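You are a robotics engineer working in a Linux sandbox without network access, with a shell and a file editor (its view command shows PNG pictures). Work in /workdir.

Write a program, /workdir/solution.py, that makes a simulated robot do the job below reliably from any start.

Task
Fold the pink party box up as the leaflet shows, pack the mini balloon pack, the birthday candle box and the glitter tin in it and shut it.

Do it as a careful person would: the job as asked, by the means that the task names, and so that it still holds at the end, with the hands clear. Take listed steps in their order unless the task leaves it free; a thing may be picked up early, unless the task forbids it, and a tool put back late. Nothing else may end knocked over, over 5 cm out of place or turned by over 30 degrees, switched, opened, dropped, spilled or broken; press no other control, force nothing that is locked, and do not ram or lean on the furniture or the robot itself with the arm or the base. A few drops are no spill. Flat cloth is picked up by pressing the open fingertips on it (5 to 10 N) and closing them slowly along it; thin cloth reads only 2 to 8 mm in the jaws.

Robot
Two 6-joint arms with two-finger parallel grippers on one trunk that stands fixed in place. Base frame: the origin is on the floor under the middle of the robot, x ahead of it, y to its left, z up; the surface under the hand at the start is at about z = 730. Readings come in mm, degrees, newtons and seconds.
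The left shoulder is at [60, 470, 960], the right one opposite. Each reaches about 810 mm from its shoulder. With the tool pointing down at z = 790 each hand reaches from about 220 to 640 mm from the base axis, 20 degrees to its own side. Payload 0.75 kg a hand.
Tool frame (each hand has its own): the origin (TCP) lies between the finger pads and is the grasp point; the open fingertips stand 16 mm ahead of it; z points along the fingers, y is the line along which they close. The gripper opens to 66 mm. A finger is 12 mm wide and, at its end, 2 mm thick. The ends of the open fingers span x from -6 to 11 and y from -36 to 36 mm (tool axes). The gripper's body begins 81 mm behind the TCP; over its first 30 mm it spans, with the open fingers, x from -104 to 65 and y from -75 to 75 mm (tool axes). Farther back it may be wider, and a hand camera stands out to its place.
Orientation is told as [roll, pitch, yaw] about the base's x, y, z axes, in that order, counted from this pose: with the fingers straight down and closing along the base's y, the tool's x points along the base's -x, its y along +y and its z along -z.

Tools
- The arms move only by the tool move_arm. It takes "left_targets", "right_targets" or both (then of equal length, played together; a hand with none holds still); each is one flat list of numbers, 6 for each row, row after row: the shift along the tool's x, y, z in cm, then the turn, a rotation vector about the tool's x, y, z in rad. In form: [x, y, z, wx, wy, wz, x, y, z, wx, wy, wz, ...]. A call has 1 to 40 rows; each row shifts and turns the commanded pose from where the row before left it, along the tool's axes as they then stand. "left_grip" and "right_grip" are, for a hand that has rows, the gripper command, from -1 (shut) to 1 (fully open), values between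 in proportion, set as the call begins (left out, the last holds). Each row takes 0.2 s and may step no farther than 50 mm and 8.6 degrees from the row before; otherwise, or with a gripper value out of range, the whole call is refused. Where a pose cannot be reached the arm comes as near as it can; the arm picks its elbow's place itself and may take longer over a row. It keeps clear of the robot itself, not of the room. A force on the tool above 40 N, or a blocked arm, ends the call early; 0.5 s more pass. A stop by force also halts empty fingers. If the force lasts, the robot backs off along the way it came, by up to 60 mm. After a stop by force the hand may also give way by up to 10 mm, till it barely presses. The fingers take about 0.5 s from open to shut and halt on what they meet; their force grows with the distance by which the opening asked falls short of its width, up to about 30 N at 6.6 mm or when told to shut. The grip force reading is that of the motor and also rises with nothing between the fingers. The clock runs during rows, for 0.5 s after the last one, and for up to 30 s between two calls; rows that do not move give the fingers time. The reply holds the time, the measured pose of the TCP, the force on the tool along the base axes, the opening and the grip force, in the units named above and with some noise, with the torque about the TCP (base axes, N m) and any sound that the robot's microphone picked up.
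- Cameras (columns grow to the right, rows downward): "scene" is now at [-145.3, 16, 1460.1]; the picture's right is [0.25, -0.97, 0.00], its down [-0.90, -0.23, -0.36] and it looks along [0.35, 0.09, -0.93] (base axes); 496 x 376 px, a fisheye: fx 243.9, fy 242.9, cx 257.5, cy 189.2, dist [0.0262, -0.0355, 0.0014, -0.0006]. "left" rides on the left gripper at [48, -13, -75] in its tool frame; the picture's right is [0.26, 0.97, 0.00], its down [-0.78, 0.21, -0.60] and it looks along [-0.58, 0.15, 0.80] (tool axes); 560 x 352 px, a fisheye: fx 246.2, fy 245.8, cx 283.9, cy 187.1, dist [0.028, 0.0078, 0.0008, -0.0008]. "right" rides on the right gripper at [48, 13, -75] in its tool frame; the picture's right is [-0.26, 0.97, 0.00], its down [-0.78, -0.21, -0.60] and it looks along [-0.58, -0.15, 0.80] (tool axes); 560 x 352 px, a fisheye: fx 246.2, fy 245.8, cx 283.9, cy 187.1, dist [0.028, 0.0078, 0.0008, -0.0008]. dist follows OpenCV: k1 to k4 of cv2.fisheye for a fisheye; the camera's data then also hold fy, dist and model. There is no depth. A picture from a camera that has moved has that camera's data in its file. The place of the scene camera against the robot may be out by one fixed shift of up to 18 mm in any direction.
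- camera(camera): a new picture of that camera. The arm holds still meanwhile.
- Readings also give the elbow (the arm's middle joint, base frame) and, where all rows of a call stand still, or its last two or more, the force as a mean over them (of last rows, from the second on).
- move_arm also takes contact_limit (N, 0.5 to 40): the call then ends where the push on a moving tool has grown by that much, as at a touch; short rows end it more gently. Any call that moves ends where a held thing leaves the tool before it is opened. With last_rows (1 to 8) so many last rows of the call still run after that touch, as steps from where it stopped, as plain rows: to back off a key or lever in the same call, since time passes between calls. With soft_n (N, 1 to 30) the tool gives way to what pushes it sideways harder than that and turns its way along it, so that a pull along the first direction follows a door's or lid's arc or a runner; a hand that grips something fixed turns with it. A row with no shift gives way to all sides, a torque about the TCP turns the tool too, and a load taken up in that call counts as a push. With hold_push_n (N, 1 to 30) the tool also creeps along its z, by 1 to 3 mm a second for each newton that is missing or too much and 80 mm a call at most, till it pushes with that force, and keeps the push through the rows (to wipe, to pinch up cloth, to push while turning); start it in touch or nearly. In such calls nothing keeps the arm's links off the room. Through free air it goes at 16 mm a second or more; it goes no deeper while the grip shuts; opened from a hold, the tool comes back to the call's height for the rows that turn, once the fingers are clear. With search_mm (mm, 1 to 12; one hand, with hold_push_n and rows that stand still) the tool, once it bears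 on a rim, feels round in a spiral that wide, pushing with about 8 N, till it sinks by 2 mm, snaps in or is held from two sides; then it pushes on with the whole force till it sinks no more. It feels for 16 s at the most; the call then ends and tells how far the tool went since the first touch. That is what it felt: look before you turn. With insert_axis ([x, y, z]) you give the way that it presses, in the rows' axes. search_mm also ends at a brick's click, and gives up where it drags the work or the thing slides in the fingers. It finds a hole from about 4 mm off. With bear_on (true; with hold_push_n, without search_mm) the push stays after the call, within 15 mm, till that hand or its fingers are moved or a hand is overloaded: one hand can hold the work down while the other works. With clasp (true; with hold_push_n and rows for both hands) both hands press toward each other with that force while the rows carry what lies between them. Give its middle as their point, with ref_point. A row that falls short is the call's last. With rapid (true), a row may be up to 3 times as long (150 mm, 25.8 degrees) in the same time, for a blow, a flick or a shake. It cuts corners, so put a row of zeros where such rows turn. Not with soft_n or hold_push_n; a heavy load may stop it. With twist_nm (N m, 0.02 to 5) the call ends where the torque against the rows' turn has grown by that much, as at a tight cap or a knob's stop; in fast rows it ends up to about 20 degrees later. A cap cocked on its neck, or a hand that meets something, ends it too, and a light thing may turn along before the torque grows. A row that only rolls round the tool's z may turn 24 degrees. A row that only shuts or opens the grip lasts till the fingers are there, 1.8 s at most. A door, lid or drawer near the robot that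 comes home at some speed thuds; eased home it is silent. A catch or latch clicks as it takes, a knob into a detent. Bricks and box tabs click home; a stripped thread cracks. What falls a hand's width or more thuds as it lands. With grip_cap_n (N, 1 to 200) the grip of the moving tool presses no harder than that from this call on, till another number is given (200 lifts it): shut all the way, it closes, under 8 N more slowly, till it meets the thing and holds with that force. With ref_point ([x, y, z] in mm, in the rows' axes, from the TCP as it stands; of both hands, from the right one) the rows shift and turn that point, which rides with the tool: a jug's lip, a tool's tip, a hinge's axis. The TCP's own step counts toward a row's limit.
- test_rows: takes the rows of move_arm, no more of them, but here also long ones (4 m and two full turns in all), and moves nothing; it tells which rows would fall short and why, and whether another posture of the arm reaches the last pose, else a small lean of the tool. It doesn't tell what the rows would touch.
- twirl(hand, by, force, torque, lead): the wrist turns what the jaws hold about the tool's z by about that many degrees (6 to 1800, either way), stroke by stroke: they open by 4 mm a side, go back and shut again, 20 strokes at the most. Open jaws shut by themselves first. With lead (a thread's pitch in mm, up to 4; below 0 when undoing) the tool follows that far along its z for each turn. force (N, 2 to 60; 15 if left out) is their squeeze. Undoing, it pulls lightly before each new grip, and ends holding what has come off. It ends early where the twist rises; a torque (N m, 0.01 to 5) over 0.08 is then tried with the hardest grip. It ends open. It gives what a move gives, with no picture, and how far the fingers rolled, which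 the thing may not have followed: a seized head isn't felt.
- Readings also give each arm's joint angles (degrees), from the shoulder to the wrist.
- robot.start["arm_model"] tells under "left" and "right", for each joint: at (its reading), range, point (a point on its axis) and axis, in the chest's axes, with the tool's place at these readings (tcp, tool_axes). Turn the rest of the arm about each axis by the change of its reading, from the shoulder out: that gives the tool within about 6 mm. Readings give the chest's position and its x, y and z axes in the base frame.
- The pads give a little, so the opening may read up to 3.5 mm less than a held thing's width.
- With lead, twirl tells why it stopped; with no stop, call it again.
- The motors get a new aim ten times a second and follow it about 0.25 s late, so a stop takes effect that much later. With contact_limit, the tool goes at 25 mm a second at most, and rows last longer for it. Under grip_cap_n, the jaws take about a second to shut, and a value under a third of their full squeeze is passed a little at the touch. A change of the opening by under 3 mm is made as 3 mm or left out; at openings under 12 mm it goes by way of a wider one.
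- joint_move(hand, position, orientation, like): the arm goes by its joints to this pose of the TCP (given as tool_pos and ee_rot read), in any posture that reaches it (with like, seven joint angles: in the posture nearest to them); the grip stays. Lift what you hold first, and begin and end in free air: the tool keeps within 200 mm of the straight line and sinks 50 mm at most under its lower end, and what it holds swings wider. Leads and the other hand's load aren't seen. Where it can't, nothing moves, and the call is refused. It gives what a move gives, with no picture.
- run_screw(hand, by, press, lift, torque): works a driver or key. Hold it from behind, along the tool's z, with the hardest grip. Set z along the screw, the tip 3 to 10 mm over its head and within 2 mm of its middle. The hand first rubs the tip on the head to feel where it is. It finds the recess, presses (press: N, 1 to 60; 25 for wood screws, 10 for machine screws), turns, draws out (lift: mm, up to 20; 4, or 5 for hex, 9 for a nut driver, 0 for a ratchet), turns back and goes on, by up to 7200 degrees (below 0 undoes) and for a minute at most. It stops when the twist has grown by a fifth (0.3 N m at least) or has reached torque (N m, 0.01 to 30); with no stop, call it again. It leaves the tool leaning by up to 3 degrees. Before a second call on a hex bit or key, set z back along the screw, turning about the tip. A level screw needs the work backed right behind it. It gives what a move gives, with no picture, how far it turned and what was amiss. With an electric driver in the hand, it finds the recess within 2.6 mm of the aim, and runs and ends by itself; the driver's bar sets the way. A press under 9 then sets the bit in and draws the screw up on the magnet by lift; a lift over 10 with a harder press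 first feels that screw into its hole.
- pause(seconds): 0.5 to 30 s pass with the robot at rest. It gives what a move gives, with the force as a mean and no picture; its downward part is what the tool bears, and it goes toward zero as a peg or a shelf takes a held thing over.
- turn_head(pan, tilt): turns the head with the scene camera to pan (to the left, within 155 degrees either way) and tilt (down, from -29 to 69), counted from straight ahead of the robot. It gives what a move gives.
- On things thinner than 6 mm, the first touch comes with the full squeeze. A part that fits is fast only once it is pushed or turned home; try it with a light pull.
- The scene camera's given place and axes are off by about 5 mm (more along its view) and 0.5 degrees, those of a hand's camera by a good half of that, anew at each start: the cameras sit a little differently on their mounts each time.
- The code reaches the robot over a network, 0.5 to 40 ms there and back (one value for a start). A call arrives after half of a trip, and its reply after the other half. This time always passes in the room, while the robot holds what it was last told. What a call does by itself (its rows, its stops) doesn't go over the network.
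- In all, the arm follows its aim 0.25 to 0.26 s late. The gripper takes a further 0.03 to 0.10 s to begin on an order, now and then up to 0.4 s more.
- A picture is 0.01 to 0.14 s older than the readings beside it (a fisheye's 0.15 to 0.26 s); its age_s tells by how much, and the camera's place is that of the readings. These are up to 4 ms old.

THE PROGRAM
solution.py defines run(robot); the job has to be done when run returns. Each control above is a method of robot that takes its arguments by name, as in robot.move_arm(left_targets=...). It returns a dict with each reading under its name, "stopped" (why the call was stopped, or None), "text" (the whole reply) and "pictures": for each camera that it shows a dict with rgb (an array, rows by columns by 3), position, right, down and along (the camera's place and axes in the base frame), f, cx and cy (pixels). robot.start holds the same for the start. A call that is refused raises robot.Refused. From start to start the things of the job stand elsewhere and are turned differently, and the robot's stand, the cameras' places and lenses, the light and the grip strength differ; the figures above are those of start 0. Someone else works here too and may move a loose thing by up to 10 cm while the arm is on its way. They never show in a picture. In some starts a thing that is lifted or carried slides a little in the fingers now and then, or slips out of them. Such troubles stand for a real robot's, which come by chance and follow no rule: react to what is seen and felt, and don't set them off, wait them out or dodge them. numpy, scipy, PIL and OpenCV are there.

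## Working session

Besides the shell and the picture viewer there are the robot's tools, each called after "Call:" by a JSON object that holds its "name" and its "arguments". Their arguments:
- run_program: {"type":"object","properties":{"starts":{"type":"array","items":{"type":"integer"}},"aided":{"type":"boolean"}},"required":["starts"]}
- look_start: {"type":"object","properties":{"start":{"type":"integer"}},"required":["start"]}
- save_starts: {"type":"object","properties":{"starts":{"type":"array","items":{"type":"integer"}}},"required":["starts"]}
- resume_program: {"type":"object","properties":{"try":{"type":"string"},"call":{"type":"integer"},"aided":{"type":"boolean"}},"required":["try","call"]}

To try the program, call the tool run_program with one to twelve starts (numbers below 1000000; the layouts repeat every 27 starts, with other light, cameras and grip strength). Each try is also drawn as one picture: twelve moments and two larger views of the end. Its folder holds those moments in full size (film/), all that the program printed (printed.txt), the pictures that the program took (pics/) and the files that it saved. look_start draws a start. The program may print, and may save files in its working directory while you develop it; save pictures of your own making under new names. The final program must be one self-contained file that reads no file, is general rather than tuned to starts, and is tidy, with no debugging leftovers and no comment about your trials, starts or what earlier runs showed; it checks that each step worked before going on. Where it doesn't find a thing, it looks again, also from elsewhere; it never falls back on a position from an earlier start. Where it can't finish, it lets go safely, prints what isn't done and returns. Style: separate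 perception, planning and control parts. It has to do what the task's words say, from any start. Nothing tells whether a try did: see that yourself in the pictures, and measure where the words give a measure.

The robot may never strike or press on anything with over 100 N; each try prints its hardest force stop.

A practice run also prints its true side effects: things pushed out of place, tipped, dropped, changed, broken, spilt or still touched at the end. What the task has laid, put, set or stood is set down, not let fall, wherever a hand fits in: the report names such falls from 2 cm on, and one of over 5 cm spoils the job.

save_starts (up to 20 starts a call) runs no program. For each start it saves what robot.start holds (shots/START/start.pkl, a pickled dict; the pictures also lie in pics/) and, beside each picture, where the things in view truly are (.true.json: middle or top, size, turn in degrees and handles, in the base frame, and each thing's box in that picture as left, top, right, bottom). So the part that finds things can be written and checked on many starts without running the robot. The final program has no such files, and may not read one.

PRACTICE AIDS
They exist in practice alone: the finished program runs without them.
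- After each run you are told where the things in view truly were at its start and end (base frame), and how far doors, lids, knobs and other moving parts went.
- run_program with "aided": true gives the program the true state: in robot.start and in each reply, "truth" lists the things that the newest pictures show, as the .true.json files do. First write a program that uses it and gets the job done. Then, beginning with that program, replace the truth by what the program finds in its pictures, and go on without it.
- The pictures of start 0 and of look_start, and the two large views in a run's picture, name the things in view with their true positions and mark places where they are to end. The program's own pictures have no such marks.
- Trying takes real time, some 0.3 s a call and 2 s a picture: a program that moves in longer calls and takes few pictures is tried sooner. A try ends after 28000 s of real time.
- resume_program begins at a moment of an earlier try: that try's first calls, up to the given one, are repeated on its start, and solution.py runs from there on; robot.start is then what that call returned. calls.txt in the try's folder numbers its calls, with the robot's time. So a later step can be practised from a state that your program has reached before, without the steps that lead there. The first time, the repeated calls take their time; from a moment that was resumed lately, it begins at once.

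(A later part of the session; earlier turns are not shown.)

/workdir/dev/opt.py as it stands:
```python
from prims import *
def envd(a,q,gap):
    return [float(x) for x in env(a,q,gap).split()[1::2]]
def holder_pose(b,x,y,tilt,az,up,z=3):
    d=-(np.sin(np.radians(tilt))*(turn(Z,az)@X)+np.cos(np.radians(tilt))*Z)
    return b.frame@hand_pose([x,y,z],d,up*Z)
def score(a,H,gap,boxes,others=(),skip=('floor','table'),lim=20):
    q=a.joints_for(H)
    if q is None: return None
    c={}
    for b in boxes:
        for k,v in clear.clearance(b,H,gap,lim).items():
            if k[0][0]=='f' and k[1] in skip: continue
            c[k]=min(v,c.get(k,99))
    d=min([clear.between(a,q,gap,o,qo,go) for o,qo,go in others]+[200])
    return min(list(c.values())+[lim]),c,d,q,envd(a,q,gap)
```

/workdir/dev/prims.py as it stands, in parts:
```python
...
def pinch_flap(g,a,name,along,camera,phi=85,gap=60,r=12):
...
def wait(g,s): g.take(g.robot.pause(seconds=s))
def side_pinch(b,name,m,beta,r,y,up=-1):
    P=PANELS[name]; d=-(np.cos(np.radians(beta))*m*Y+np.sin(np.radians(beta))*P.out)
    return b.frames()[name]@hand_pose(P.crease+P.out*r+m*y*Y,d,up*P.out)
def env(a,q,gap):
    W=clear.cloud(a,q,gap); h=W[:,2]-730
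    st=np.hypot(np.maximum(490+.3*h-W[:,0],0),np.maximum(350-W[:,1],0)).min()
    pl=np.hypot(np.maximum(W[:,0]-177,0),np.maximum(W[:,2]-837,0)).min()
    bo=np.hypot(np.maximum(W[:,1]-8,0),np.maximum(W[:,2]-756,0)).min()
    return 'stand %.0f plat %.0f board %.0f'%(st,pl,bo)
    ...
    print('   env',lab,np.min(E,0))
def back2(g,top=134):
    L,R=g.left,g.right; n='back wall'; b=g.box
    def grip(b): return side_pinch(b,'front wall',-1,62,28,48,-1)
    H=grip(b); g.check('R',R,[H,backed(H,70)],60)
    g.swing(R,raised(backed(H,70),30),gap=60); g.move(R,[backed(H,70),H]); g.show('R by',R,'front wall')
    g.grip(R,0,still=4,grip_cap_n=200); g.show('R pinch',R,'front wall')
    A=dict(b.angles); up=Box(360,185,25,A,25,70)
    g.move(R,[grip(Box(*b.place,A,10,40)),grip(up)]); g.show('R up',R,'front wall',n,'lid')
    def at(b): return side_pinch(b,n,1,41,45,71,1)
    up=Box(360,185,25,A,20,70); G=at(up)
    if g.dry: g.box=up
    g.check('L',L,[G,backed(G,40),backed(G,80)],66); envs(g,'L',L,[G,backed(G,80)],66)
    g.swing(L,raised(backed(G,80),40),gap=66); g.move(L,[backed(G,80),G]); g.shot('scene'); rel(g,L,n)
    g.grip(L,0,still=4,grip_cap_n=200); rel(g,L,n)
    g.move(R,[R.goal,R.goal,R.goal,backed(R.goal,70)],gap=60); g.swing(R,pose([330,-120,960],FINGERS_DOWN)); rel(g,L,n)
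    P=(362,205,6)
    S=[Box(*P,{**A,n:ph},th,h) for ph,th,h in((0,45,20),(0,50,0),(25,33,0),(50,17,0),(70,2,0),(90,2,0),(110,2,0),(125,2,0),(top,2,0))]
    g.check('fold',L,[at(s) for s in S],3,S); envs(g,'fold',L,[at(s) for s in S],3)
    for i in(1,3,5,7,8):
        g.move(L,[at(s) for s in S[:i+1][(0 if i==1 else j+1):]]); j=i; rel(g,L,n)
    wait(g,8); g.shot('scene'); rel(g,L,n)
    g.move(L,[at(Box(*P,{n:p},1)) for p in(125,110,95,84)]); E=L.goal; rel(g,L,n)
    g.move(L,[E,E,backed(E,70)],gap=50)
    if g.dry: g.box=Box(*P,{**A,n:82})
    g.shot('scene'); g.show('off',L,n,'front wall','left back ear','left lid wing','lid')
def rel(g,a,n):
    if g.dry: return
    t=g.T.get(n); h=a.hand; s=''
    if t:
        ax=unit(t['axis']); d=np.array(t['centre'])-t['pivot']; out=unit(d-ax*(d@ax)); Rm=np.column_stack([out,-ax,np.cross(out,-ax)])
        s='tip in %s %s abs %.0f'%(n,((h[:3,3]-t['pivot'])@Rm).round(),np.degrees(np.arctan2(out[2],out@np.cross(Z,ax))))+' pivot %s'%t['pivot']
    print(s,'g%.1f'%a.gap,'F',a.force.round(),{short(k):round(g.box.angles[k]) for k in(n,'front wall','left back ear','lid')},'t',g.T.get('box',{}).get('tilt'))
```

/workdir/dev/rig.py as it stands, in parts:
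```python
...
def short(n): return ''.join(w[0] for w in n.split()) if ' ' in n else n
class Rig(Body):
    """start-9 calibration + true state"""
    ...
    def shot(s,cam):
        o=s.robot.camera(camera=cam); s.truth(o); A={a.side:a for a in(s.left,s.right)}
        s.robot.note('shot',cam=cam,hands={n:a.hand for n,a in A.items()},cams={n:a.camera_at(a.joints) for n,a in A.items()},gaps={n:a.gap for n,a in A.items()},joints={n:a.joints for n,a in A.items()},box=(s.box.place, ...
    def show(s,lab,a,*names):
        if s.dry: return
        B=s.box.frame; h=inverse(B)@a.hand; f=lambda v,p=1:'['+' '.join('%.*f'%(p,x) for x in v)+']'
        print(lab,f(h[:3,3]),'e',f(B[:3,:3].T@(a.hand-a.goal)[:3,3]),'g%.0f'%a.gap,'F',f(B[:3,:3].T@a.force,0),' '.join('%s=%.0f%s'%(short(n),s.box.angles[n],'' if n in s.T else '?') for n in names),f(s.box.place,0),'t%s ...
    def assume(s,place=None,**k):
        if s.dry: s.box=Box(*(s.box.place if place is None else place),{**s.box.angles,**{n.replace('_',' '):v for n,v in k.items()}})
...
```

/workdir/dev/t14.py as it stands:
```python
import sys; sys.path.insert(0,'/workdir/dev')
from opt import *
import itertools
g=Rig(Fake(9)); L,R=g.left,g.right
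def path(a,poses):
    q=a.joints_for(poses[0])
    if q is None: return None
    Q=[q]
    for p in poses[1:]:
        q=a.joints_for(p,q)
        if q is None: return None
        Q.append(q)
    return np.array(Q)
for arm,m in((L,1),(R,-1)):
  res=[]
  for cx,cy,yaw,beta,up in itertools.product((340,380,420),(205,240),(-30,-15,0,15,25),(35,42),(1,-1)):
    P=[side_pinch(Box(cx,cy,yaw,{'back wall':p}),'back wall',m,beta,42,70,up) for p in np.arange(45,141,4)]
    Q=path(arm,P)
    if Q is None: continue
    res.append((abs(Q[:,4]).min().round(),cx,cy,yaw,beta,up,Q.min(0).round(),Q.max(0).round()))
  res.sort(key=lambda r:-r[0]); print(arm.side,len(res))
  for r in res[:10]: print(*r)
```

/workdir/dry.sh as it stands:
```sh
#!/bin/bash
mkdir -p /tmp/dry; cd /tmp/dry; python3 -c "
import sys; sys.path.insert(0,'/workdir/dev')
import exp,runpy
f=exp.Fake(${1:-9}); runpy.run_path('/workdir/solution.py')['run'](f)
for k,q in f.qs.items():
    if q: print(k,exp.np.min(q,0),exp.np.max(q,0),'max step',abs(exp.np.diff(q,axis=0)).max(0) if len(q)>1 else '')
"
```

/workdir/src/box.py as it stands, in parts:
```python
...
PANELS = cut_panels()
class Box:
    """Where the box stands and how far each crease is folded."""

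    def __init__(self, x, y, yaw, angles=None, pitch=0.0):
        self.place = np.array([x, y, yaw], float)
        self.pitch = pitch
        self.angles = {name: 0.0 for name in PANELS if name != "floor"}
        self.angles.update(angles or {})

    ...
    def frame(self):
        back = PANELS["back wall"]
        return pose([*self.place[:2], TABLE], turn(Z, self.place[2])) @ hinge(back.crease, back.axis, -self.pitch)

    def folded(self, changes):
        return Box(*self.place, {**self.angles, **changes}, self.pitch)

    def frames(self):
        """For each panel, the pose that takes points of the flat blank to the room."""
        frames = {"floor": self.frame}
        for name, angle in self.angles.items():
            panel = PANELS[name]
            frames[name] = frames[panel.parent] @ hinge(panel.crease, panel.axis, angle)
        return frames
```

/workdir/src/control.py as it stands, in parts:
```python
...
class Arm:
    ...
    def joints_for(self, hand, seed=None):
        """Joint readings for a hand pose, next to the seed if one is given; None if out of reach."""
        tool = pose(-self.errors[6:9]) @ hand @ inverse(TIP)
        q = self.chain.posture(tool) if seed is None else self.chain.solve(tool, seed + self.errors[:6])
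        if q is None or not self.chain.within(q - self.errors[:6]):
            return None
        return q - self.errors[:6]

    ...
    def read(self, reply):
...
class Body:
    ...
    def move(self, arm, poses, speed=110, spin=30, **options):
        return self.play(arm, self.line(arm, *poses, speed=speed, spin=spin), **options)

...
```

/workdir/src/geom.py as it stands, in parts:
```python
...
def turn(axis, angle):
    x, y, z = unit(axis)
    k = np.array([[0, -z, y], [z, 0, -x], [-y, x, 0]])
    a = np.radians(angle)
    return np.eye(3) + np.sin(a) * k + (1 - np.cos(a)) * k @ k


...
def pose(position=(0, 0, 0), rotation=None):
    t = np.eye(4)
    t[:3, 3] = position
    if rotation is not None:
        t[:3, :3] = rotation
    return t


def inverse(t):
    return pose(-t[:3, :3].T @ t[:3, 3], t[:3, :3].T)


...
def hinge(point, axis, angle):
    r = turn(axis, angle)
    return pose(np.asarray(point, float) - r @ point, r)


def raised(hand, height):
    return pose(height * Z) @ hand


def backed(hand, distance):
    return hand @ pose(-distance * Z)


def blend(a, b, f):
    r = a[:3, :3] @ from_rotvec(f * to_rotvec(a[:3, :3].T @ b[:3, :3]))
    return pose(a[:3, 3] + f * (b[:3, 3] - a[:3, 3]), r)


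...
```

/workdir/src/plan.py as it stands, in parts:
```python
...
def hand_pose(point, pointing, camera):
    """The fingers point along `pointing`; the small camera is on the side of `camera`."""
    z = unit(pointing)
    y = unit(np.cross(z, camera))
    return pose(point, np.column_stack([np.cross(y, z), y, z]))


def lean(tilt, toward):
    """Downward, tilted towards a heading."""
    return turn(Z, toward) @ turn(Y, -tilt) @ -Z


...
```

View /workdir/v/a.png

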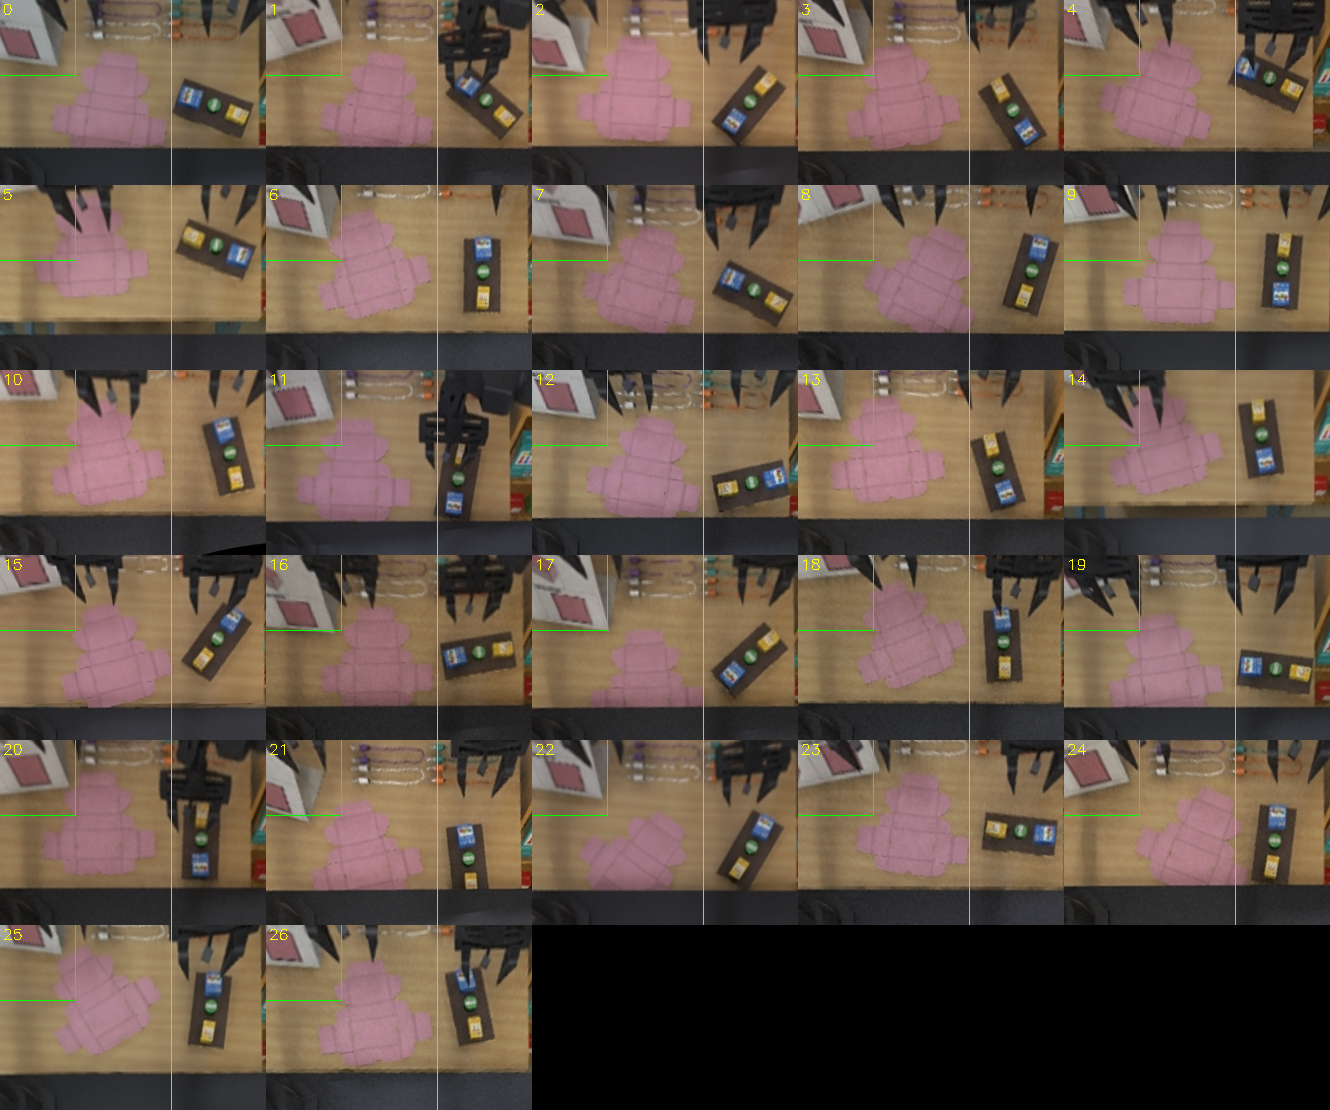

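```bash
cd /workdir
cat > dev/t18.py <<'E'
exec(open('dev/t14.py').read().split('for arm,m')[0])
def rolled(place,th,A): return Box(*place,{'front wall':A-th,'back wall':th},th)
for z in(830,860,890,920,950):
    print(z,max(d for d in range(400,700,4) if R.joints_for(backed(hand_pose([60+d*.6,-470+d*.8,z],lean(20,53),X),-215.7)) is not None),end='; ')
print()
for place in((285,208,0),(285,208,12),(310,208,0),(310,208,12)):
  for beta in(90,80,70):
   for up in(1,-1):
    f=lambda th,A:side_pinch(rolled(place,th,A),'front wall',1,beta,22,30,up)
    q0=L.joints_for(f(0,90)); o=[]
    for th in(75,90,136):
        ok=[A for A in range(120,186,2) if L.joints_for(f(th,A)) is not None]
        o.append((max(ok),envd(L,L.joints_for(f(th,max(ok))),3)[0]) if ok else None)
    print(place,beta,up,q0 is not None and q0.round(),q0 is not None and envd(L,q0,3)[1],o)
E
python3 dev/t18.py
```

```text
830 528; 860 548; 890 564; 920 580; 950 588; 
(285, 208, 0) 90 1 [ 54.  16. 135.   1.  27. 141.] 4.0 [(168, 32.0), (160, 21.0), (146, 0.0)]
(285, 208, 0) 90 -1 [ 54.  16. 135.   1.  27. -39.] 4.0 [(168, 72.0), (160, 70.0), (146, 47.0)]
(285, 208, 0) 80 1 [ 49.  14. 141.  22.  17. 116.] 0.0 [(176, 33.0), (168, 19.0), (150, 0.0)]
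(285, 208, 0) 80 -1 [ 50.  14. 141.  21.  17. -62.] 1.0 [(176, 37.0), (168, 35.0), (148, 25.0)]
(285, 208, 0) 70 1 [ 43.  14. 147.  71.  14.  62.] 0.0 [(184, 0.0), (178, 0.0), (156, 0.0)]
(285, 208, 0) 70 -1 [  44.   14.  146.   68.   14. -114.] 0.0 [(184, 0.0), (178, 0.0), (156, 0.0)]
(285, 208, 12) 90 1 [ 56.  17. 133.   1.  28. 155.] 4.0 [(178, 23.0), (172, 12.0), (156, 0.0)]
(285, 208, 12) 90 -1 [ 56.  17. 133.   1.  28. -25.] 4.0 [(178, 18.0), (172, 12.0), (156, 0.0)]
(285, 208, 12) 80 1 [ 53.  14. 141.  16.  15. 138.] 0.0 [(184, 0.0), (182, 0.0), (164, 0.0)]
(285, 208, 12) 80 -1 [ 53.  14. 140.  15.  15. -41.] 1.0 [(184, 0.0), (182, 0.0), (162, 0.0)]
(285, 208, 12) 70 1 [ 49.  13. 148.  85.   8.  66.] 0.0 [(184, 0.0), (184, 0.0), (168, 0.0)]
(285, 208, 12) 70 -1 [  50.   13.  147.   79.    8. -108.] 0.0 [(184, 0.0), (184, 0.0), (168, 0.0)]
(310, 208, 0) 90 1 [ 50.  18. 131.   1.  29. 137.] 7.0 [(162, 19.0), (154, 10.0), (138, 0.0)]
(310, 208, 0) 90 -1 [ 50.  18. 131.   1.  29. -43.] 7.0 [(162, 69.0), (154, 60.0), (138, 47.0)]
(310, 208, 0) 80 1 [ 45.  16. 138.  21.  19. 113.] 6.0 [(170, 18.0), (162, 2.0), (144, 0.0)]
(310, 208, 0) 80 -1 [ 46.  16. 137.  20.  19. -65.] 6.0 [(170, 35.0), (162, 31.0), (140, 25.0)]
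(310, 208, 0) 70 1 [ 39.  15. 143.  62.  16.  67.] 6.0 [(180, 0.0), (172, 0.0), (148, 0.0)]
(310, 208, 0) 70 -1 [  40.   15.  142.   60.   16. -110.] 6.0 [(178, 0.0), (172, 0.0), (148, 0.0)]
(310, 208, 12) 90 1 [ 52.  19. 130.   1.  29. 151.] 5.0 [(174, 17.0), (166, 6.0), (150, 0.0)]
(310, 208, 12) 90 -1 [ 52.  19. 130.   1.  30. -29.] 5.0 [(172, 18.0), (166, 13.0), (148, 0.0)]
(310, 208, 12) 80 1 [ 49.  16. 138.  16.  17. 133.] 0.0 [(182, 0.0), (176, 0.0), (156, 0.0)]
(310, 208, 12) 80 -1 [ 49.  16. 137.  15.  17. -45.] 2.0 [(182, 0.0), (176, 0.0), (154, 0.0)]
(310, 208, 12) 70 1 [ 45.  15. 144.  72.  10.  74.] 0.0 [(184, 0.0), (184, 0.0), (158, 0.0)]
(310, 208, 12) 70 -1 [  45.   15.  143.   68.   10. -101.] 0.0 [(184, 0.0), (184, 0.0), (162, 0.0)]
```

```bash
cd /workdir; cat >> dev/prims.py <<'E'

def roll_over(g,a,at85,P,top=136,push=6,slide=15):
    """at85: hand pose with the wall at 85 deg"""
    n='front wall'; b=g.box; grip=inverse(b.folded({n:85}).frames()[n])@at85; out=turn(Z,P[2])@X
    def state(th,A,back=None):
        return Box(*(np.array(P[:2])+out[:2]*slide*min(th/70,1) if back is None else np.array(P[:2])+out[:2]*slide),P[2],{n:A-th,'back wall':th if back is None else back},th)
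    def at(th,A,back=None,dz=0):
        while a.joints_for(state(th,A,back).frames()[n]@grip) is None and A>100: A-=1
        return raised(state(th,A,back).frames()[n]@grip,dz)
    def rep(lab):
        if not g.dry:
            g.shot('scene'); t=g.T['back wall']; h=a.hand
            print(lab,'A%.0f'%np.degrees(np.arctan2(-h[2,2],h[:3,2]@out)),{short(k):round(g.box.angles[k]) for k in('back wall',n,'lid')},'pivot',t['pivot'],'tilt',g.T['box']['tilt'],'F',a.force.round(),'e',(a.hand-a.goal)[:3,3].round(1))
    g.move(a,[at(0,102)],speed=70,spin=20); rep('towed')
    TH=[0,20,40,60,75,90,105,120,136,145]; AA=[102,125,150,165,168,162,157,150,140,135]
    def seg(t0,t1,dz=0): return [at(t,np.interp(t,TH,AA),dz=dz) for t in np.linspace(t0,t1,5)[1:]]
    for t0,t1 in((0,40),(40,60),(60,75)): g.move(a,seg(t0,t1),speed=70,spin=25); rep(t1)
    a.push=-push*Z
    for t0,t1 in((75,90),(90,105),(105,120),(120,top)): g.move(a,seg(t0,t1),speed=50,spin=25); rep(t1)
    a.push=np.zeros(3)
    wait(g,8); rep('held')
    g.move(a,[at(t,A) for t,A in((120,145),(100,145),(82,137))],speed=70); rep('back')
    g.move(a,[at(t,A,80) for t,A in((60,125),(40,112),(20,100),(0,92))],speed=70); rep('down')
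    return lambda place,A: Box(*place,{n:A}).frames()[n]@grip
E
cat > solution.py <<'E'
import sys,time; sys.path.insert(0,'/workdir/dev')
from prims import *
def run(robot):
    g=Rig(robot); L,R=g.left,g.right; g.shot('scene'); n='front wall'; g.assume((356,207,24),**{n:60})
    at=pinch_flap(g,L,n,30,Y,r=20)
    at=roll_over(g,L,at(85),(285,208,6))
    g.move(L,[at((400,205,0),88)],speed=70)
    g.move(L,[L.goal,L.goal,backed(L.goal,70)],gap=50); g.shot('scene'); g.show('off',L,n,'back wall','lid')
E
./dry.sh
```

```text
pf  | arms 242 | q [ 52.  23. 122.  -8.  32. -10.] [ 52.  23. 122.  -8.  32. -10.]
left [ 20.   11.8  48.7  -8.4  29.7 -70.8] [ 52.2  63.1 131.7  35.7 122.3  37.9] max step [3.  3.8 5.7 4.5 6.1 7.2]
```

Call:
{"name": "resume_program", "arguments": {"try": "runs/035_start9", "call": 29, "aided": true}}

```text
start 9: the program ran to its end; ended at 83 s after 30 calls; force stops 0; side effects: link white a was pushed out of place; picture: runs/040_start9/film.png
truly, at the start (base frame, mm): pink party box middle [358.0, 220.0, 731.0], turned -92.0 degrees; mini balloon pack middle [347.0, -141.0, 747.0], turned 90.0 degrees; pink party box inside top [362.0, 220.0, 733.0], turned -92.0 degrees; birthday candle box middle [517.0, -151.0, 747.0], turned 83.0 degrees; glitter tin middle [432.0, -146.0, 747.0], turned 86.0 degrees; pink party box back wall middle [437.0, 218.0, 731.0], turned to -0.0 degrees (shut 90.0, open 0.0); pink party box right back ear middle [433.0, 116.0, 731.0], turned to 0.0 degrees (shut 90.0, open 0.0); pink party box front wall middle [280.0, 222.0, 731.0], turned to 0.0 degrees (shut 90.0, open 0.0); pink party box right outer wall middle [355.0, 109.0, 731.0], turned to -0.0 degrees (shut 90.0, open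 0.0); pink party box left back ear middle [439.0, 320.0, 731.0], turned to 0.0 degrees (shut 90.0, open 0.0); pink party box left outer wall middle [362.0, 331.0, 731.0], turned to -0.0 degrees (shut 90.0, open 0.0); pink party box lid middle [515.0, 215.0, 731.0], turned to -0.0 degrees (shut 90.0, open 0.0); pink party box right wall top middle [354.0, 78.0, 731.0], turned to -0.0 degrees (shut 90.0, open 0.0); pink party box right front ear middle [278.0, 120.0, 731.0], turned to -0.0 degrees (shut 90.0, open 0.0); pink party box left wall top middle [362.0, 362.0, 731.0], turned to -0.0 degrees (shut 90.0, open 0.0); pink party box right lid wing middle [513.0, 124.0, 731.0], turned to 0.0 degrees (shut 90.0, open 0.0)
truly, at the end (base frame, mm): pink party box middle [397.0, 206.0, 732.0], turned -91.0 degrees; mini balloon pack middle [347.0, -141.0, 747.0], turned 90.0 degrees; pink party box inside top [401.0, 206.0, 733.0], turned -91.0 degrees; birthday candle box middle [517.0, -151.0, 747.0], turned 83.0 degrees; glitter tin middle [432.0, -146.0, 747.0], turned 86.0 degrees; pink party box front wall middle [339.0, 207.0, 758.0], turned to 76.2 degrees (shut 90.0, open 0.0); pink party box left front ear middle [340.0, 309.0, 757.0], turned to -1.3 degrees (shut 90.0, open 0.0); pink party box left outer wall middle [398.0, 317.0, 732.0], turned to 0.0 degrees (shut 90.0, open 0.0); pink party box right front ear middle [338.0, 104.0, 757.0], turned to -1.3 degrees (shut 90.0, open 0.0); pink party box left wall top middle [398.0, 348.0, 732.0], turned to -0.0 degrees (shut 90.0, open 0.0); pink party box back wall middle [476.0, 205.0, 732.0], turned to -0.0 degrees (shut 90.0, open 0.0); pink party box right outer wall middle [396.0, 95.0, 732.0],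 turned to 0.5 degrees (shut 90.0, open 0.0); pink party box left back ear middle [476.0, 308.0, 732.0], turned to 0.5 degrees (shut 90.0, open 0.0); pink party box left inner wall middle [399.0, 378.0, 732.0], turned to -0.0 degrees (shut 90.0, open 0.0); pink party box right wall top middle [396.0, 64.0, 732.0], turned to -0.0 degrees (shut 90.0, open 0.0); pink party box right back ear middle [474.0, 103.0, 732.0], turned to 0.5 degrees (shut 90.0, open 0.0)
truly, parts that move: pink party box back wall turns from 90 (shut) to 0 (open) degrees: -0 at the start, -0 to 9.7 on the way, -0 at the end; pink party box right back ear turns from 90 (shut) to 0 (open) degrees: 0 at the start, 0 to 0.5 on the way, 0.5 at the end; pink party box front wall turns from 90 (shut) to 0 (open) degrees: 0 at the start, 0 to 136.1 on the way, 76.2 at the end; pink party box right outer wall turns from 90 (shut) to 0 (open) degrees: -0 at the start, -0 to 0.5 on the way, 0.5 at the end; pink party box left back ear turns from 90 (shut) to 0 (open) degrees: 0 at the start, 0 to 0.5 on the way, 0.5 at the end; pink party box left outer wall turns from 90 (shut) to 0 (open) degrees: -0 at the start, -0 to 0.5 on the way, 0 at the end; pink party box lid turns from 90 (shut) to 0 (open) degrees: -0 at the start, -0 to -0 on the way, -0 at the end; pink party box right wall top turns from 90 (shut) to 0 (open) degrees: -0 at the start, -0.1 to -0 on the way, -0 at the end
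by [-54.8 31.0 21.3] e [1.0 1.0 -0.1] g60 F [1 -2 3] fw=60 [356 207 24] t0
pinch [-54.4 31.5 22.5] e [2.4 0.2 0.1] g2 F [1 -5 1] fw=84 [357 206 24] t0
towed A102 {'bw': 0, 'fw': 100, 'lid': 0} pivot [335.0, 213.0, 732.0] tilt 0 F [ 3. -4. -0.] e [ 0.6 -0.2  0.3]
40 A150 {'bw': 7, 'fw': 129, 'lid': 0} pivot [361.0, 215.0, 765.0] tilt 20 F [-9.  4.  4.] e [-0.5 -0.4  0.9]
60 A165 {'bw': 10, 'fw': 135, 'lid': 0} pivot [388.0, 218.0, 775.0] tilt 28 F [-10.   4.   4.] e [ 0.1 -0.4  0.5]
75 A168 {'bw': 10, 'fw': 136, 'lid': 0} pivot [413.0, 221.0, 783.0] tilt 31 F [-12.   4.   5.] e [-0.3  0.2  1.7]
90 A162 {'bw': 7, 'fw': 133, 'lid': 0} pivot [441.0, 225.0, 784.0] tilt 27 F [-13.   4.   4.] e [-0.8 -0.2 -5.6]
105 A157 {'bw': 7, 'fw': 130, 'lid': 0} pivot [468.0, 229.0, 782.0] tilt 26 F [-16.   4.   3.] e [-1.2  0.7 -6.2]
120 A150 {'bw': 6, 'fw': 125, 'lid': 0} pivot [494.0, 230.0, 775.0] tilt 24 F [-16.   4.   4.] e [-0.8 -1.  -6.4]
136 A142 {'bw': 6, 'fw': 123, 'lid': 0} pivot [514.0, 236.0, 756.0] tilt 18 F [15. -5. -5.] e [ -5.9   2.9 -18. ]
held A141 {'bw': 6, 'fw': 123, 'lid': 0} pivot [515.0, 236.0, 756.0] tilt 18 F [13. -5. -5.] e [ -5.2   2.7 -17.3]
back A137 {'bw': 5, 'fw': 111, 'lid': 0} pivot [427.0, 223.0, 790.0] tilt 26 F [11. -5. -5.] e [-0.   0.2 -0.3]
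down A92 {'bw': 2, 'fw': 90, 'lid': 0} pivot [350.0, 217.0, 732.0] tilt 2 F [ 2. -1.  4.] e [1.3 1.9 3.5]
off [-53.7 30.7 92.5] e [1.7 1.0 -0.1] g50 F [1 1 -5] fw=76 bw=-0 lid=0? [397 206 -0] t0
```

```bash
cd /workdir
cat > dev/t18.py <<'E'
exec(open('dev/t14.py').read().split('for arm,m')[0])
def rolled(place,th,A): return Box(*place,{'front wall':A-th,'back wall':th},th)
res=[]
place=(292,208,0); b=rolled(place,88,150); ql=L.joints_for(side_pinch(b,'front wall',1,89,22,30,-1))
for x,y,tilt,az,sp in itertools.product((84,),(-104,),(28,34,40,46),(-80,-65,-50),(0,30,60,90,120,150,180,210,240,270,300,330)):
    H=holder_pose(Box(*place),x,y,tilt,az,1)@pose(rotation=turn(Z,sp)); s=score(R,H,0,[rolled(place,t,150) for t in(88,)],[(L,ql,3)],skip=('back wall','table','right back ear','lid','right lid wing'),lim=30)
    if s: res.append((round(s[0]),x,y,tilt,az,sp,clear.fmt(s[1]),round(s[2]),s[3].round(),s[4]))
res.sort(key=lambda r:-r[0])
for r in res[:12]: print(*r)
E
python3 dev/t18.py
```

```text
1 84 -104 46 -80 120 rail/riw:1 f+/riw:1 motor/riw:3 d405/riw:5 f+/rwt:11 rail/table:11 f+/row:13 rail/rfe:14 f-/rwt:15 f-/riw:15 f-/row:17 d405/rwt:24 d405/row:24 motor/rwt:25 f-/rfe:28 rail/rwt:28 motor/row:30 78 [  51.   63.   60.   58.   40. -153.] [270.0, 105.0, 0.0]
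-1 84 -104 40 -80 120 rail/riw:-1 f+/riw:1 motor/riw:2 rail/rfe:8 f+/rwt:9 d405/riw:11 f+/row:12 f-/row:14 f-/rwt:14 f-/riw:16 motor/rwt:19 f-/rfe:21 rail/fw:21 motor/row:22 motor/rfe:22 d405/row:23 rail/table:23 rail/rwt:23 d405/rwt:24 rail/row:26 d405/rfe:27 70 [  52.   63.   56.   45.   43. -140.] [267.0, 105.0, 0.0]
-3 84 -104 34 -80 120 rail/riw:-3 f+/riw:0 motor/riw:1 rail/rfe:3 f+/rwt:6 f+/row:8 motor/rfe:11 rail/fw:11 motor/rwt:13 f-/row:13 f-/rwt:15 motor/row:15 f-/riw:18 f-/rfe:18 d405/riw:18 rail/rwt:19 rail/row:22 d405/row:23 d405/rwt:24 d405/rfe:26 62 [  54.   65.   50.   33.   47. -129.] [258.0, 104.0, 11.0]
-3 84 -104 40 -80 210 rail/rwt:-3 rail/riw:-2 rail/row:-0 cam/riw:1 rail/rfe:3 f+/riw:6 f+/rwt:11 f+/row:13 d405/rfe:17 motor/rfe:18 motor/riw:18 f+/rfe:22 f-/row:29 cam/rwt:29 d405/fw:30 36 [ 52.  64.  54.  44.  43. -50.] [259.0, 135.0, 7.0]
-4 84 -104 34 -80 300 cam/rfe:-4 cam/row:-2 cam/riw:-1 cam/rwt:1 rail/riw:4 f-/riw:6 f-/rwt:10 rail/rfe:12 f-/row:12 motor/riw:14 motor/rfe:17 rail/fw:18 f+/row:20 f+/rwt:20 f+/rfe:22 f+/riw:22 motor/rwt:26 rail/rwt:27 motor/row:29 58 [53. 65. 49. 33. 48. 51.] [256.0, 141.0, 6.0]
-6 84 -104 34 -80 30 rail/riw:-6 rail/rwt:-3 rail/row:-1 f-/riw:2 cam/rfe:3 rail/rfe:3 f-/rwt:9 motor/riw:11 f-/row:11 d405/riw:15 motor/rfe:16 f-/rfe:20 cam/fw:22 cam/row:26 cam/rwt:26 cam/riw:27 f+/row:30 71 [ 53.  65.  50.  34.  47. 140.] [267.0, 128.0, 15.0]
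-7 84 -104 28 -80 30 rail/row:-7 rail/rfe:-4 cam/rfe:-3 rail/rwt:-1 rail/riw:-0 f-/riw:1 motor/rfe:4 f-/rwt:6 d405/riw:7 f-/row:9 motor/riw:10 cam/fw:11 f-/rfe:18 cam/row:24 motor/rwt:25 cam/rwt:26 motor/row:27 cam/riw:29 f+/row:30 63 [ 55.  67.  43.  24.  53. 150.] [262.0, 127.0, 30.0]
-7 84 -104 28 -80 120 rail/riw:-7 rail/rfe:-2 motor/riw:-1 f+/riw:-1 motor/rfe:1 rail/fw:2 f+/rwt:2 f+/row:5 motor/rwt:7 motor/row:9 f-/row:12 rail/rwt:14 f-/rfe:16 f-/rwt:17 rail/row:17 f-/riw:21 d405/riw:24 d405/row:25 f+/rfe:26 d405/rfe:27 d405/rwt:27 f-/floor:29 56 [  55.   68.   42.   24.   54. -120.] [248.0, 103.0, 22.0]
-7 84 -104 34 -80 60 rail/rfe:-7 rail/rwt:-2 f-/rwt:-1 rail/row:-1 f-/riw:-1 rail/riw:0 motor/riw:1 f-/row:2 d405/riw:4 rail/fw:18 f+/riw:18 cam/rfe:20 rail/floor:20 f+/rwt:22 f+/row:23 motor/rfe:24 motor/rwt:25 f-/rfe:26 70 [ 54.  65.  50.  34.  47. 170.] [267.0, 105.0, 6.0]
-9 84 -104 34 -80 210 rail/row:-9 rail/riw:-9 rail/rfe:-1 cam/riw:-1 rail/rwt:-1 f+/riw:5 f+/rwt:9 motor/rfe:9 d405/rfe:10 f+/row:12 motor/riw:17 d405/fw:19 f+/rfe:19 cam/rwt:22 cam/row:28 f-/row:29 21 [ 54.  66.  48.  33.  48. -38.] [246.0, 134.0, 18.0]
-9 84 -104 40 -80 60 rail/rfe:-9 rail/row:-5 rail/riw:-4 f-/riw:-1 rail/rwt:-1 f-/rwt:2 motor/riw:3 f-/row:6 d405/riw:6 f+/riw:19 rail/table:20 f+/rwt:23 f+/row:24 rail/fw:29 cam/rfe:29 78 [ 52.  63.  56.  45.  42. 159.] [267.0, 106.0, 0.0]
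-13 84 -104 28 -80 90 rail/rfe:-13 rail/fw:0 motor/riw:3 f-/row:4 f-/rwt:7 motor/rwt:7 motor/row:7 f+/riw:8 f+/rwt:9 d405/riw:9 rail/row:9 f-/riw:9 f+/row:12 f-/rfe:12 rail/floor:13 motor/rfe:14 rail/rwt:16 rail/riw:17 cam/rfe:24 d405/rwt:28 d405/row:29 70 [  55.   67.   42.   24.   53. -150.] [262.0, 96.0, 19.0]
```

```bash
cd /workdir; sed -i 's/bo=np.hypot(np.maximum(W\[:,1\]-8,0),np.maximum(W\[:,2\]-756,0)).min()/bo=min(np.hypot(np.maximum(W[:,1]+8,0),np.maximum(W[:,2]-756,0)).min(),np.hypot(np.maximum(W[:,1]-8,0),np.maximum(W[:,2]-739,0)).min())/' dev/prims.py
cat > dev/t18.py <<'E'
exec(open('dev/t14.py').read().split('for arm,m')[0])
from multiprocessing import Pool
def rolled(place,th,A): return Box(*place,{'front wall':A-th,'back wall':th},th)
def f(p):
    place,x,y,tilt,az,sp=p
    H=holder_pose(Box(*place),x,y,tilt,az,1)@pose(rotation=turn(Z,sp)); q=R.joints_for(H)
    if q is None: return None
    b=rolled(place,81,135); ql=L.joints_for(side_pinch(b,'front wall',1,89,22,30,-1))
    s=score(R,H,0,[b],[(L,ql,3)],skip=('back wall','table','right back ear','lid','right lid wing'),lim=30)
    return (round(min(s[0],s[4][2],s[2]-20,3*(69-q[1]))),*p,clear.fmt({k:v for k,v in s[1].items() if v<16}),round(s[2]),s[3].round(),s[4])
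res=[r for r in Pool(4).map(f,list(itertools.product(((292,208,0),(292,214,-10)),(86,),(-104,),(30,36,42),(-80,-70,-60),(105,120,135,150,165,180,195,285,300,330,0,15)))) if r]
res.sort(key=lambda r:-r[0])
for r in res[:8]: print(*r)
for r in [r for r in res if r[1][2]==0][:4]: print(*r)
for place in((292,208,0),(292,214,-10),(280,214,-10)):
    f=lambda th,A:side_pinch(rolled(place,th,A),'front wall',1,89,22,30,-1)
    print(place,[max([A for A in range(100,186,2) if L.joints_for(f(th,A)) is not None]+[0]) for th in(80,100,120,136)])
E
nproc; time python3 dev/t18.py
```

```text
2
12 (292, 214, -10) 86 -104 30 -70 120 d405/riw:12 d405/rfe:12 motor/rfe:14 59 [  56.   62.   54.   29.   47. -124.] [265.0, 87.0, 18.0]
9 (292, 214, -10) 86 -104 30 -60 120 d405/riw:10 d405/rfe:14 57 [  54.   66.   46.   30.   55. -133.] [261.0, 96.0, 18.0]
8 (292, 214, -10) 86 -104 36 -60 330 cam/rfe:11 cam/riw:14 cam/rwt:15 rail/riw:15 69 [52. 65. 51. 39. 52. 67.] [265.0, 139.0, 8.0]
7 (292, 214, -10) 86 -104 36 -60 120 d405/riw:8 61 [  53.   64.   51.   39.   51. -142.] [268.0, 100.0, 7.0]
7 (292, 214, -10) 86 -104 42 -60 150 rail/riw:12 d405/rfe:12 68 [  51.   64.   55.   49.   49. -122.] [272.0, 128.0, 7.0]
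6 (292, 208, 0) 86 -104 30 -80 105 rail/rfe:6 d405/riw:9 rail/fw:12 f+/riw:13 motor/rfe:13 motor/riw:15 62 [  54.   67.   44.   27.   52. -138.] [254.0, 97.0, 15.0]
6 (292, 214, -10) 86 -104 30 -80 105 rail/rfe:6 d405/riw:9 rail/fw:12 f+/riw:13 motor/rfe:13 motor/riw:15 62 [  57.   59.   60.   25.   39. -128.] [273.0, 68.0, 15.0]
6 (292, 214, -10) 86 -104 30 -60 135 d405/rfe:6 57 [  54.   66.   46.   30.   56. -118.] [258.0, 104.0, 23.0]
6 (292, 208, 0) 86 -104 30 -80 105 rail/rfe:6 d405/riw:9 rail/fw:12 f+/riw:13 motor/rfe:13 motor/riw:15 62 [  54.   67.   44.   27.   52. -138.] [254.0, 97.0, 15.0]
3 (292, 208, 0) 86 -104 36 -80 120 rail/riw:3 f+/riw:9 d405/riw:11 motor/riw:14 f+/rwt:14 d405/rfe:16 67 [  53.   65.   51.   37.   46. -132.] [260.0, 106.0, 7.0]
2 (292, 208, 0) 86 -104 36 -80 105 d405/riw:2 rail/rfe:10 f+/riw:13 motor/riw:16 67 [  53.   64.   51.   37.   45. -148.] [264.0, 98.0, 4.0]
1 (292, 208, 0) 86 -104 30 -80 120 rail/riw:1 motor/rfe:9 f+/riw:9 f+/rwt:12 d405/rfe:13 motor/riw:14 f+/row:15 61 [  55.   67.   44.   27.   52. -122.] [250.0, 105.0, 18.0]
(292, 208, 0) [164, 156, 148, 144]
(292, 214, -10) [156, 148, 142, 136]
(280, 214, -10) [160, 152, 144, 140]
real	0m2.385s
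user	0m3.605s
sys	0m0.088s
```

```bash
cd /workdir; python3 - <<'E'
s=open('src/box.py').read()
s=s.replace("angles=None, pitch=0.0):","angles=None, tilt=np.eye(4)):").replace("        self.pitch = pitch\n","        self.tilt = tilt\n")
s=s.replace("**changes}, self.pitch)","**changes}, self.tilt)").replace('''        back = PANELS["back wall"]
''','').replace("hinge(back.crease, back.axis, -self.pitch)","self.tilt")
open('src/box.py','w').write(s)
s=open('dev/prims.py').read()
s=s[:s.index('def back2(')]+s[s.index('def rel('):s.index('def roll_over(')]
s+='''
def pitched(x,deg,h=0): return pose(h*Z)@hinge([x,0,0],Y,-deg)
def flap_grip(b,beta=0,up=1,x=-5,y=132): return b.frame@hand_pose([x,-y,1.5],turn(Z,beta)@Y,up*X)
def back_grip(b): return side_pinch(b,'back wall',1,41,45,71,1)
'''
open('dev/prims.py','w').write(s)
E
cat > dev/t18.py <<'E'
exec(open('dev/t14.py').read().split('for arm,m')[0])
A={'front wall':82}
for beta,up in itertools.product((0,-20),(1,-1)):
  for cx,cy in((340,170),(340,130)):
    b=Box(cx,cy,0,A,pitched(255,-30)); H=flap_grip(b,beta,up); ql=L.joints_for(b.frames()['front wall']@hand_pose([-71.5,30,1.5],X,Y))
    s=score(R,H,66,[b],[(L,ql,3)],skip=()); t=score(R,backed(H,85),66,[b],[(L,ql,3)],skip=())
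    print(beta,up,cx,cy,s and (clear.fmt(s[1]),round(s[2]),s[3].round(),s[4]),t and (t[3].round(),t[4]),ql.round())
res=[]
for up in(1,-1):
 H0=flap_grip(Box(340,150,0,A,pitched(255,-30)),0,up)
 for cx,cy,yaw,p,h in itertools.product((330,360),(90,130,170),(0,12,25),(25,35,45),(110,140)):
    b=Box(cx,cy,yaw,A,pitched(-5,p,h)); H=flap_grip(b,0,up); Q=path(R,[blend(H0,H,f) for f in np.linspace(0,1,8)]+[backed(H,85)])
    QL=path(L,[backed(back_grip(b),k) for k in(0,80)])
    if Q is None or QL is None: continue
    e=envd(R,Q[-2],3); f=np.min([envd(L,q,66) for q in QL],0)
    res.append((round(min(abs(Q[:,4]).min(),e[1],e[2],f[0],3*(70-QL[:,1].max()),126-QL[:,4].max())),up,cx,cy,yaw,p,h,Q[-2].round(),QL[1].round(),e,f))
res.sort(key=lambda r:-r[0])
for r in res[:8]: print(*r)
E
python3 dev/t18.py
```

```text
0 1 340 170 ('', 123, array([ 43.,  49.,  98., 127.,  69., 143.]), [344.0, 107.0, 35.0]) (array([ 34.,  44., 111., 121.,  77., 138.]), [423.0, 107.0, 35.0]) [ 38.  22.  90.  14.  84. -59.]
0 1 340 130 ('', 123, array([ 39.,  47., 105., 125.,  73., 141.]), [381.0, 107.0, 35.0]) (array([ 29.,  43., 116., 116.,  81., 136.]), [460.0, 107.0, 35.0]) [ 41.  27.  83.  15.  86. -54.]
0 -1 340 170 ('', 123, array([ 43.,  50.,  97., 127.,  69., -37.]), [345.0, 131.0, 25.0]) (array([ 34.,  45., 110., 120.,  77., -41.]), [423.0, 131.0, 25.0]) [ 38.  22.  90.  14.  84. -59.]
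0 -1 340 130 ('', 123, array([ 39.,  47., 104., 124.,  73., -39.]), [382.0, 131.0, 25.0]) (array([ 28.,  44., 115., 116.,  81., -43.]), [461.0, 131.0, 25.0]) [ 41.  27.  83.  15.  86. -54.]
-20 1 340 170 ('rail/riw:11', 120, array([ 51.,  40., 108., 152.,  52., 130.]), [346.0, 97.0, 50.0]) (array([ 46.,  31., 127., 148.,  61., 128.]), [431.0, 77.0, 65.0]) [ 38.  22.  90.  14.  84. -59.]
-20 1 340 130 ('rail/riw:11', 120, array([ 47.,  37., 115., 148.,  57., 130.]), [383.0, 97.0, 50.0]) (array([ 40.,  28., 132., 143.,  65., 127.]), [468.0, 77.0, 65.0]) [ 41.  27.  83.  15.  86. -54.]
-20 -1 340 170 ('rail/riw:11 cam/riw:18', 121, array([ 51.,  40., 108., 151.,  52., -49.]), [346.0, 95.0, 43.0]) (array([ 45.,  31., 126., 147.,  61., -52.]), [431.0, 87.0, 58.0]) [ 38.  22.  90.  14.  84. -59.]
-20 -1 340 130 ('rail/riw:11 cam/riw:18', 121, array([ 47.,  38., 115., 148.,  57., -50.]), [383.0, 95.0, 43.0]) (array([ 39.,  29., 132., 142.,  65., -53.]), [468.0, 87.0, 58.0]) [ 41.  27.  83.  15.  86. -54.]
52 -1 330 90 25 45 140 [ 31.  54.  82.  93.  87. -94.] [  5.   4. 122.  67.  74. 106.] [409.0, 191.0, 53.0] [130. 152. 257.]
51 -1 360 90 25 45 140 [ 29.  58.  74.  92.  88. -89.] [  4.   9. 116.  66.  75. 108.] [399.0, 221.0, 53.0] [100. 174. 257.]
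47 -1 330 130 25 45 140 [ 35.  57.  75.  95.  84. -90.] [ -3.   4. 122.  63.  79. 103.] [372.0, 191.0, 53.0] [128. 152. 287.]
46 -1 330 90 25 35 140 [ 31.  54.  82.  93.  87. -84.] [  2.  13. 118.  69.  80. 107.] [409.0, 187.0, 48.0] [104. 150. 248.]
46 -1 360 130 25 45 140 [ 33.  61.  66.  94.  85. -85.] [ -2.   9. 116.  63.  80. 105.] [361.0, 221.0, 53.0] [ 98. 174. 287.]
45 -1 360 90 25 35 140 [ 29.  58.  73.  92.  88. -79.] [  2.  18. 111.  68.  81. 110.] [399.0, 217.0, 48.0] [ 74. 175. 248.]
42 -1 330 90 12 45 140 [  33.   45.  104.  107.   80. -108.] [  7.  17. 104.  61.  84. 107.] [428.0, 137.0, 53.0] [ 70. 193. 247.]
42 -1 330 130 25 35 140 [ 35.  57.  75.  95.  84. -80.] [ -5.  13. 118.  65.  84. 105.] [372.0, 187.0, 48.0] [104. 150. 280.]
```

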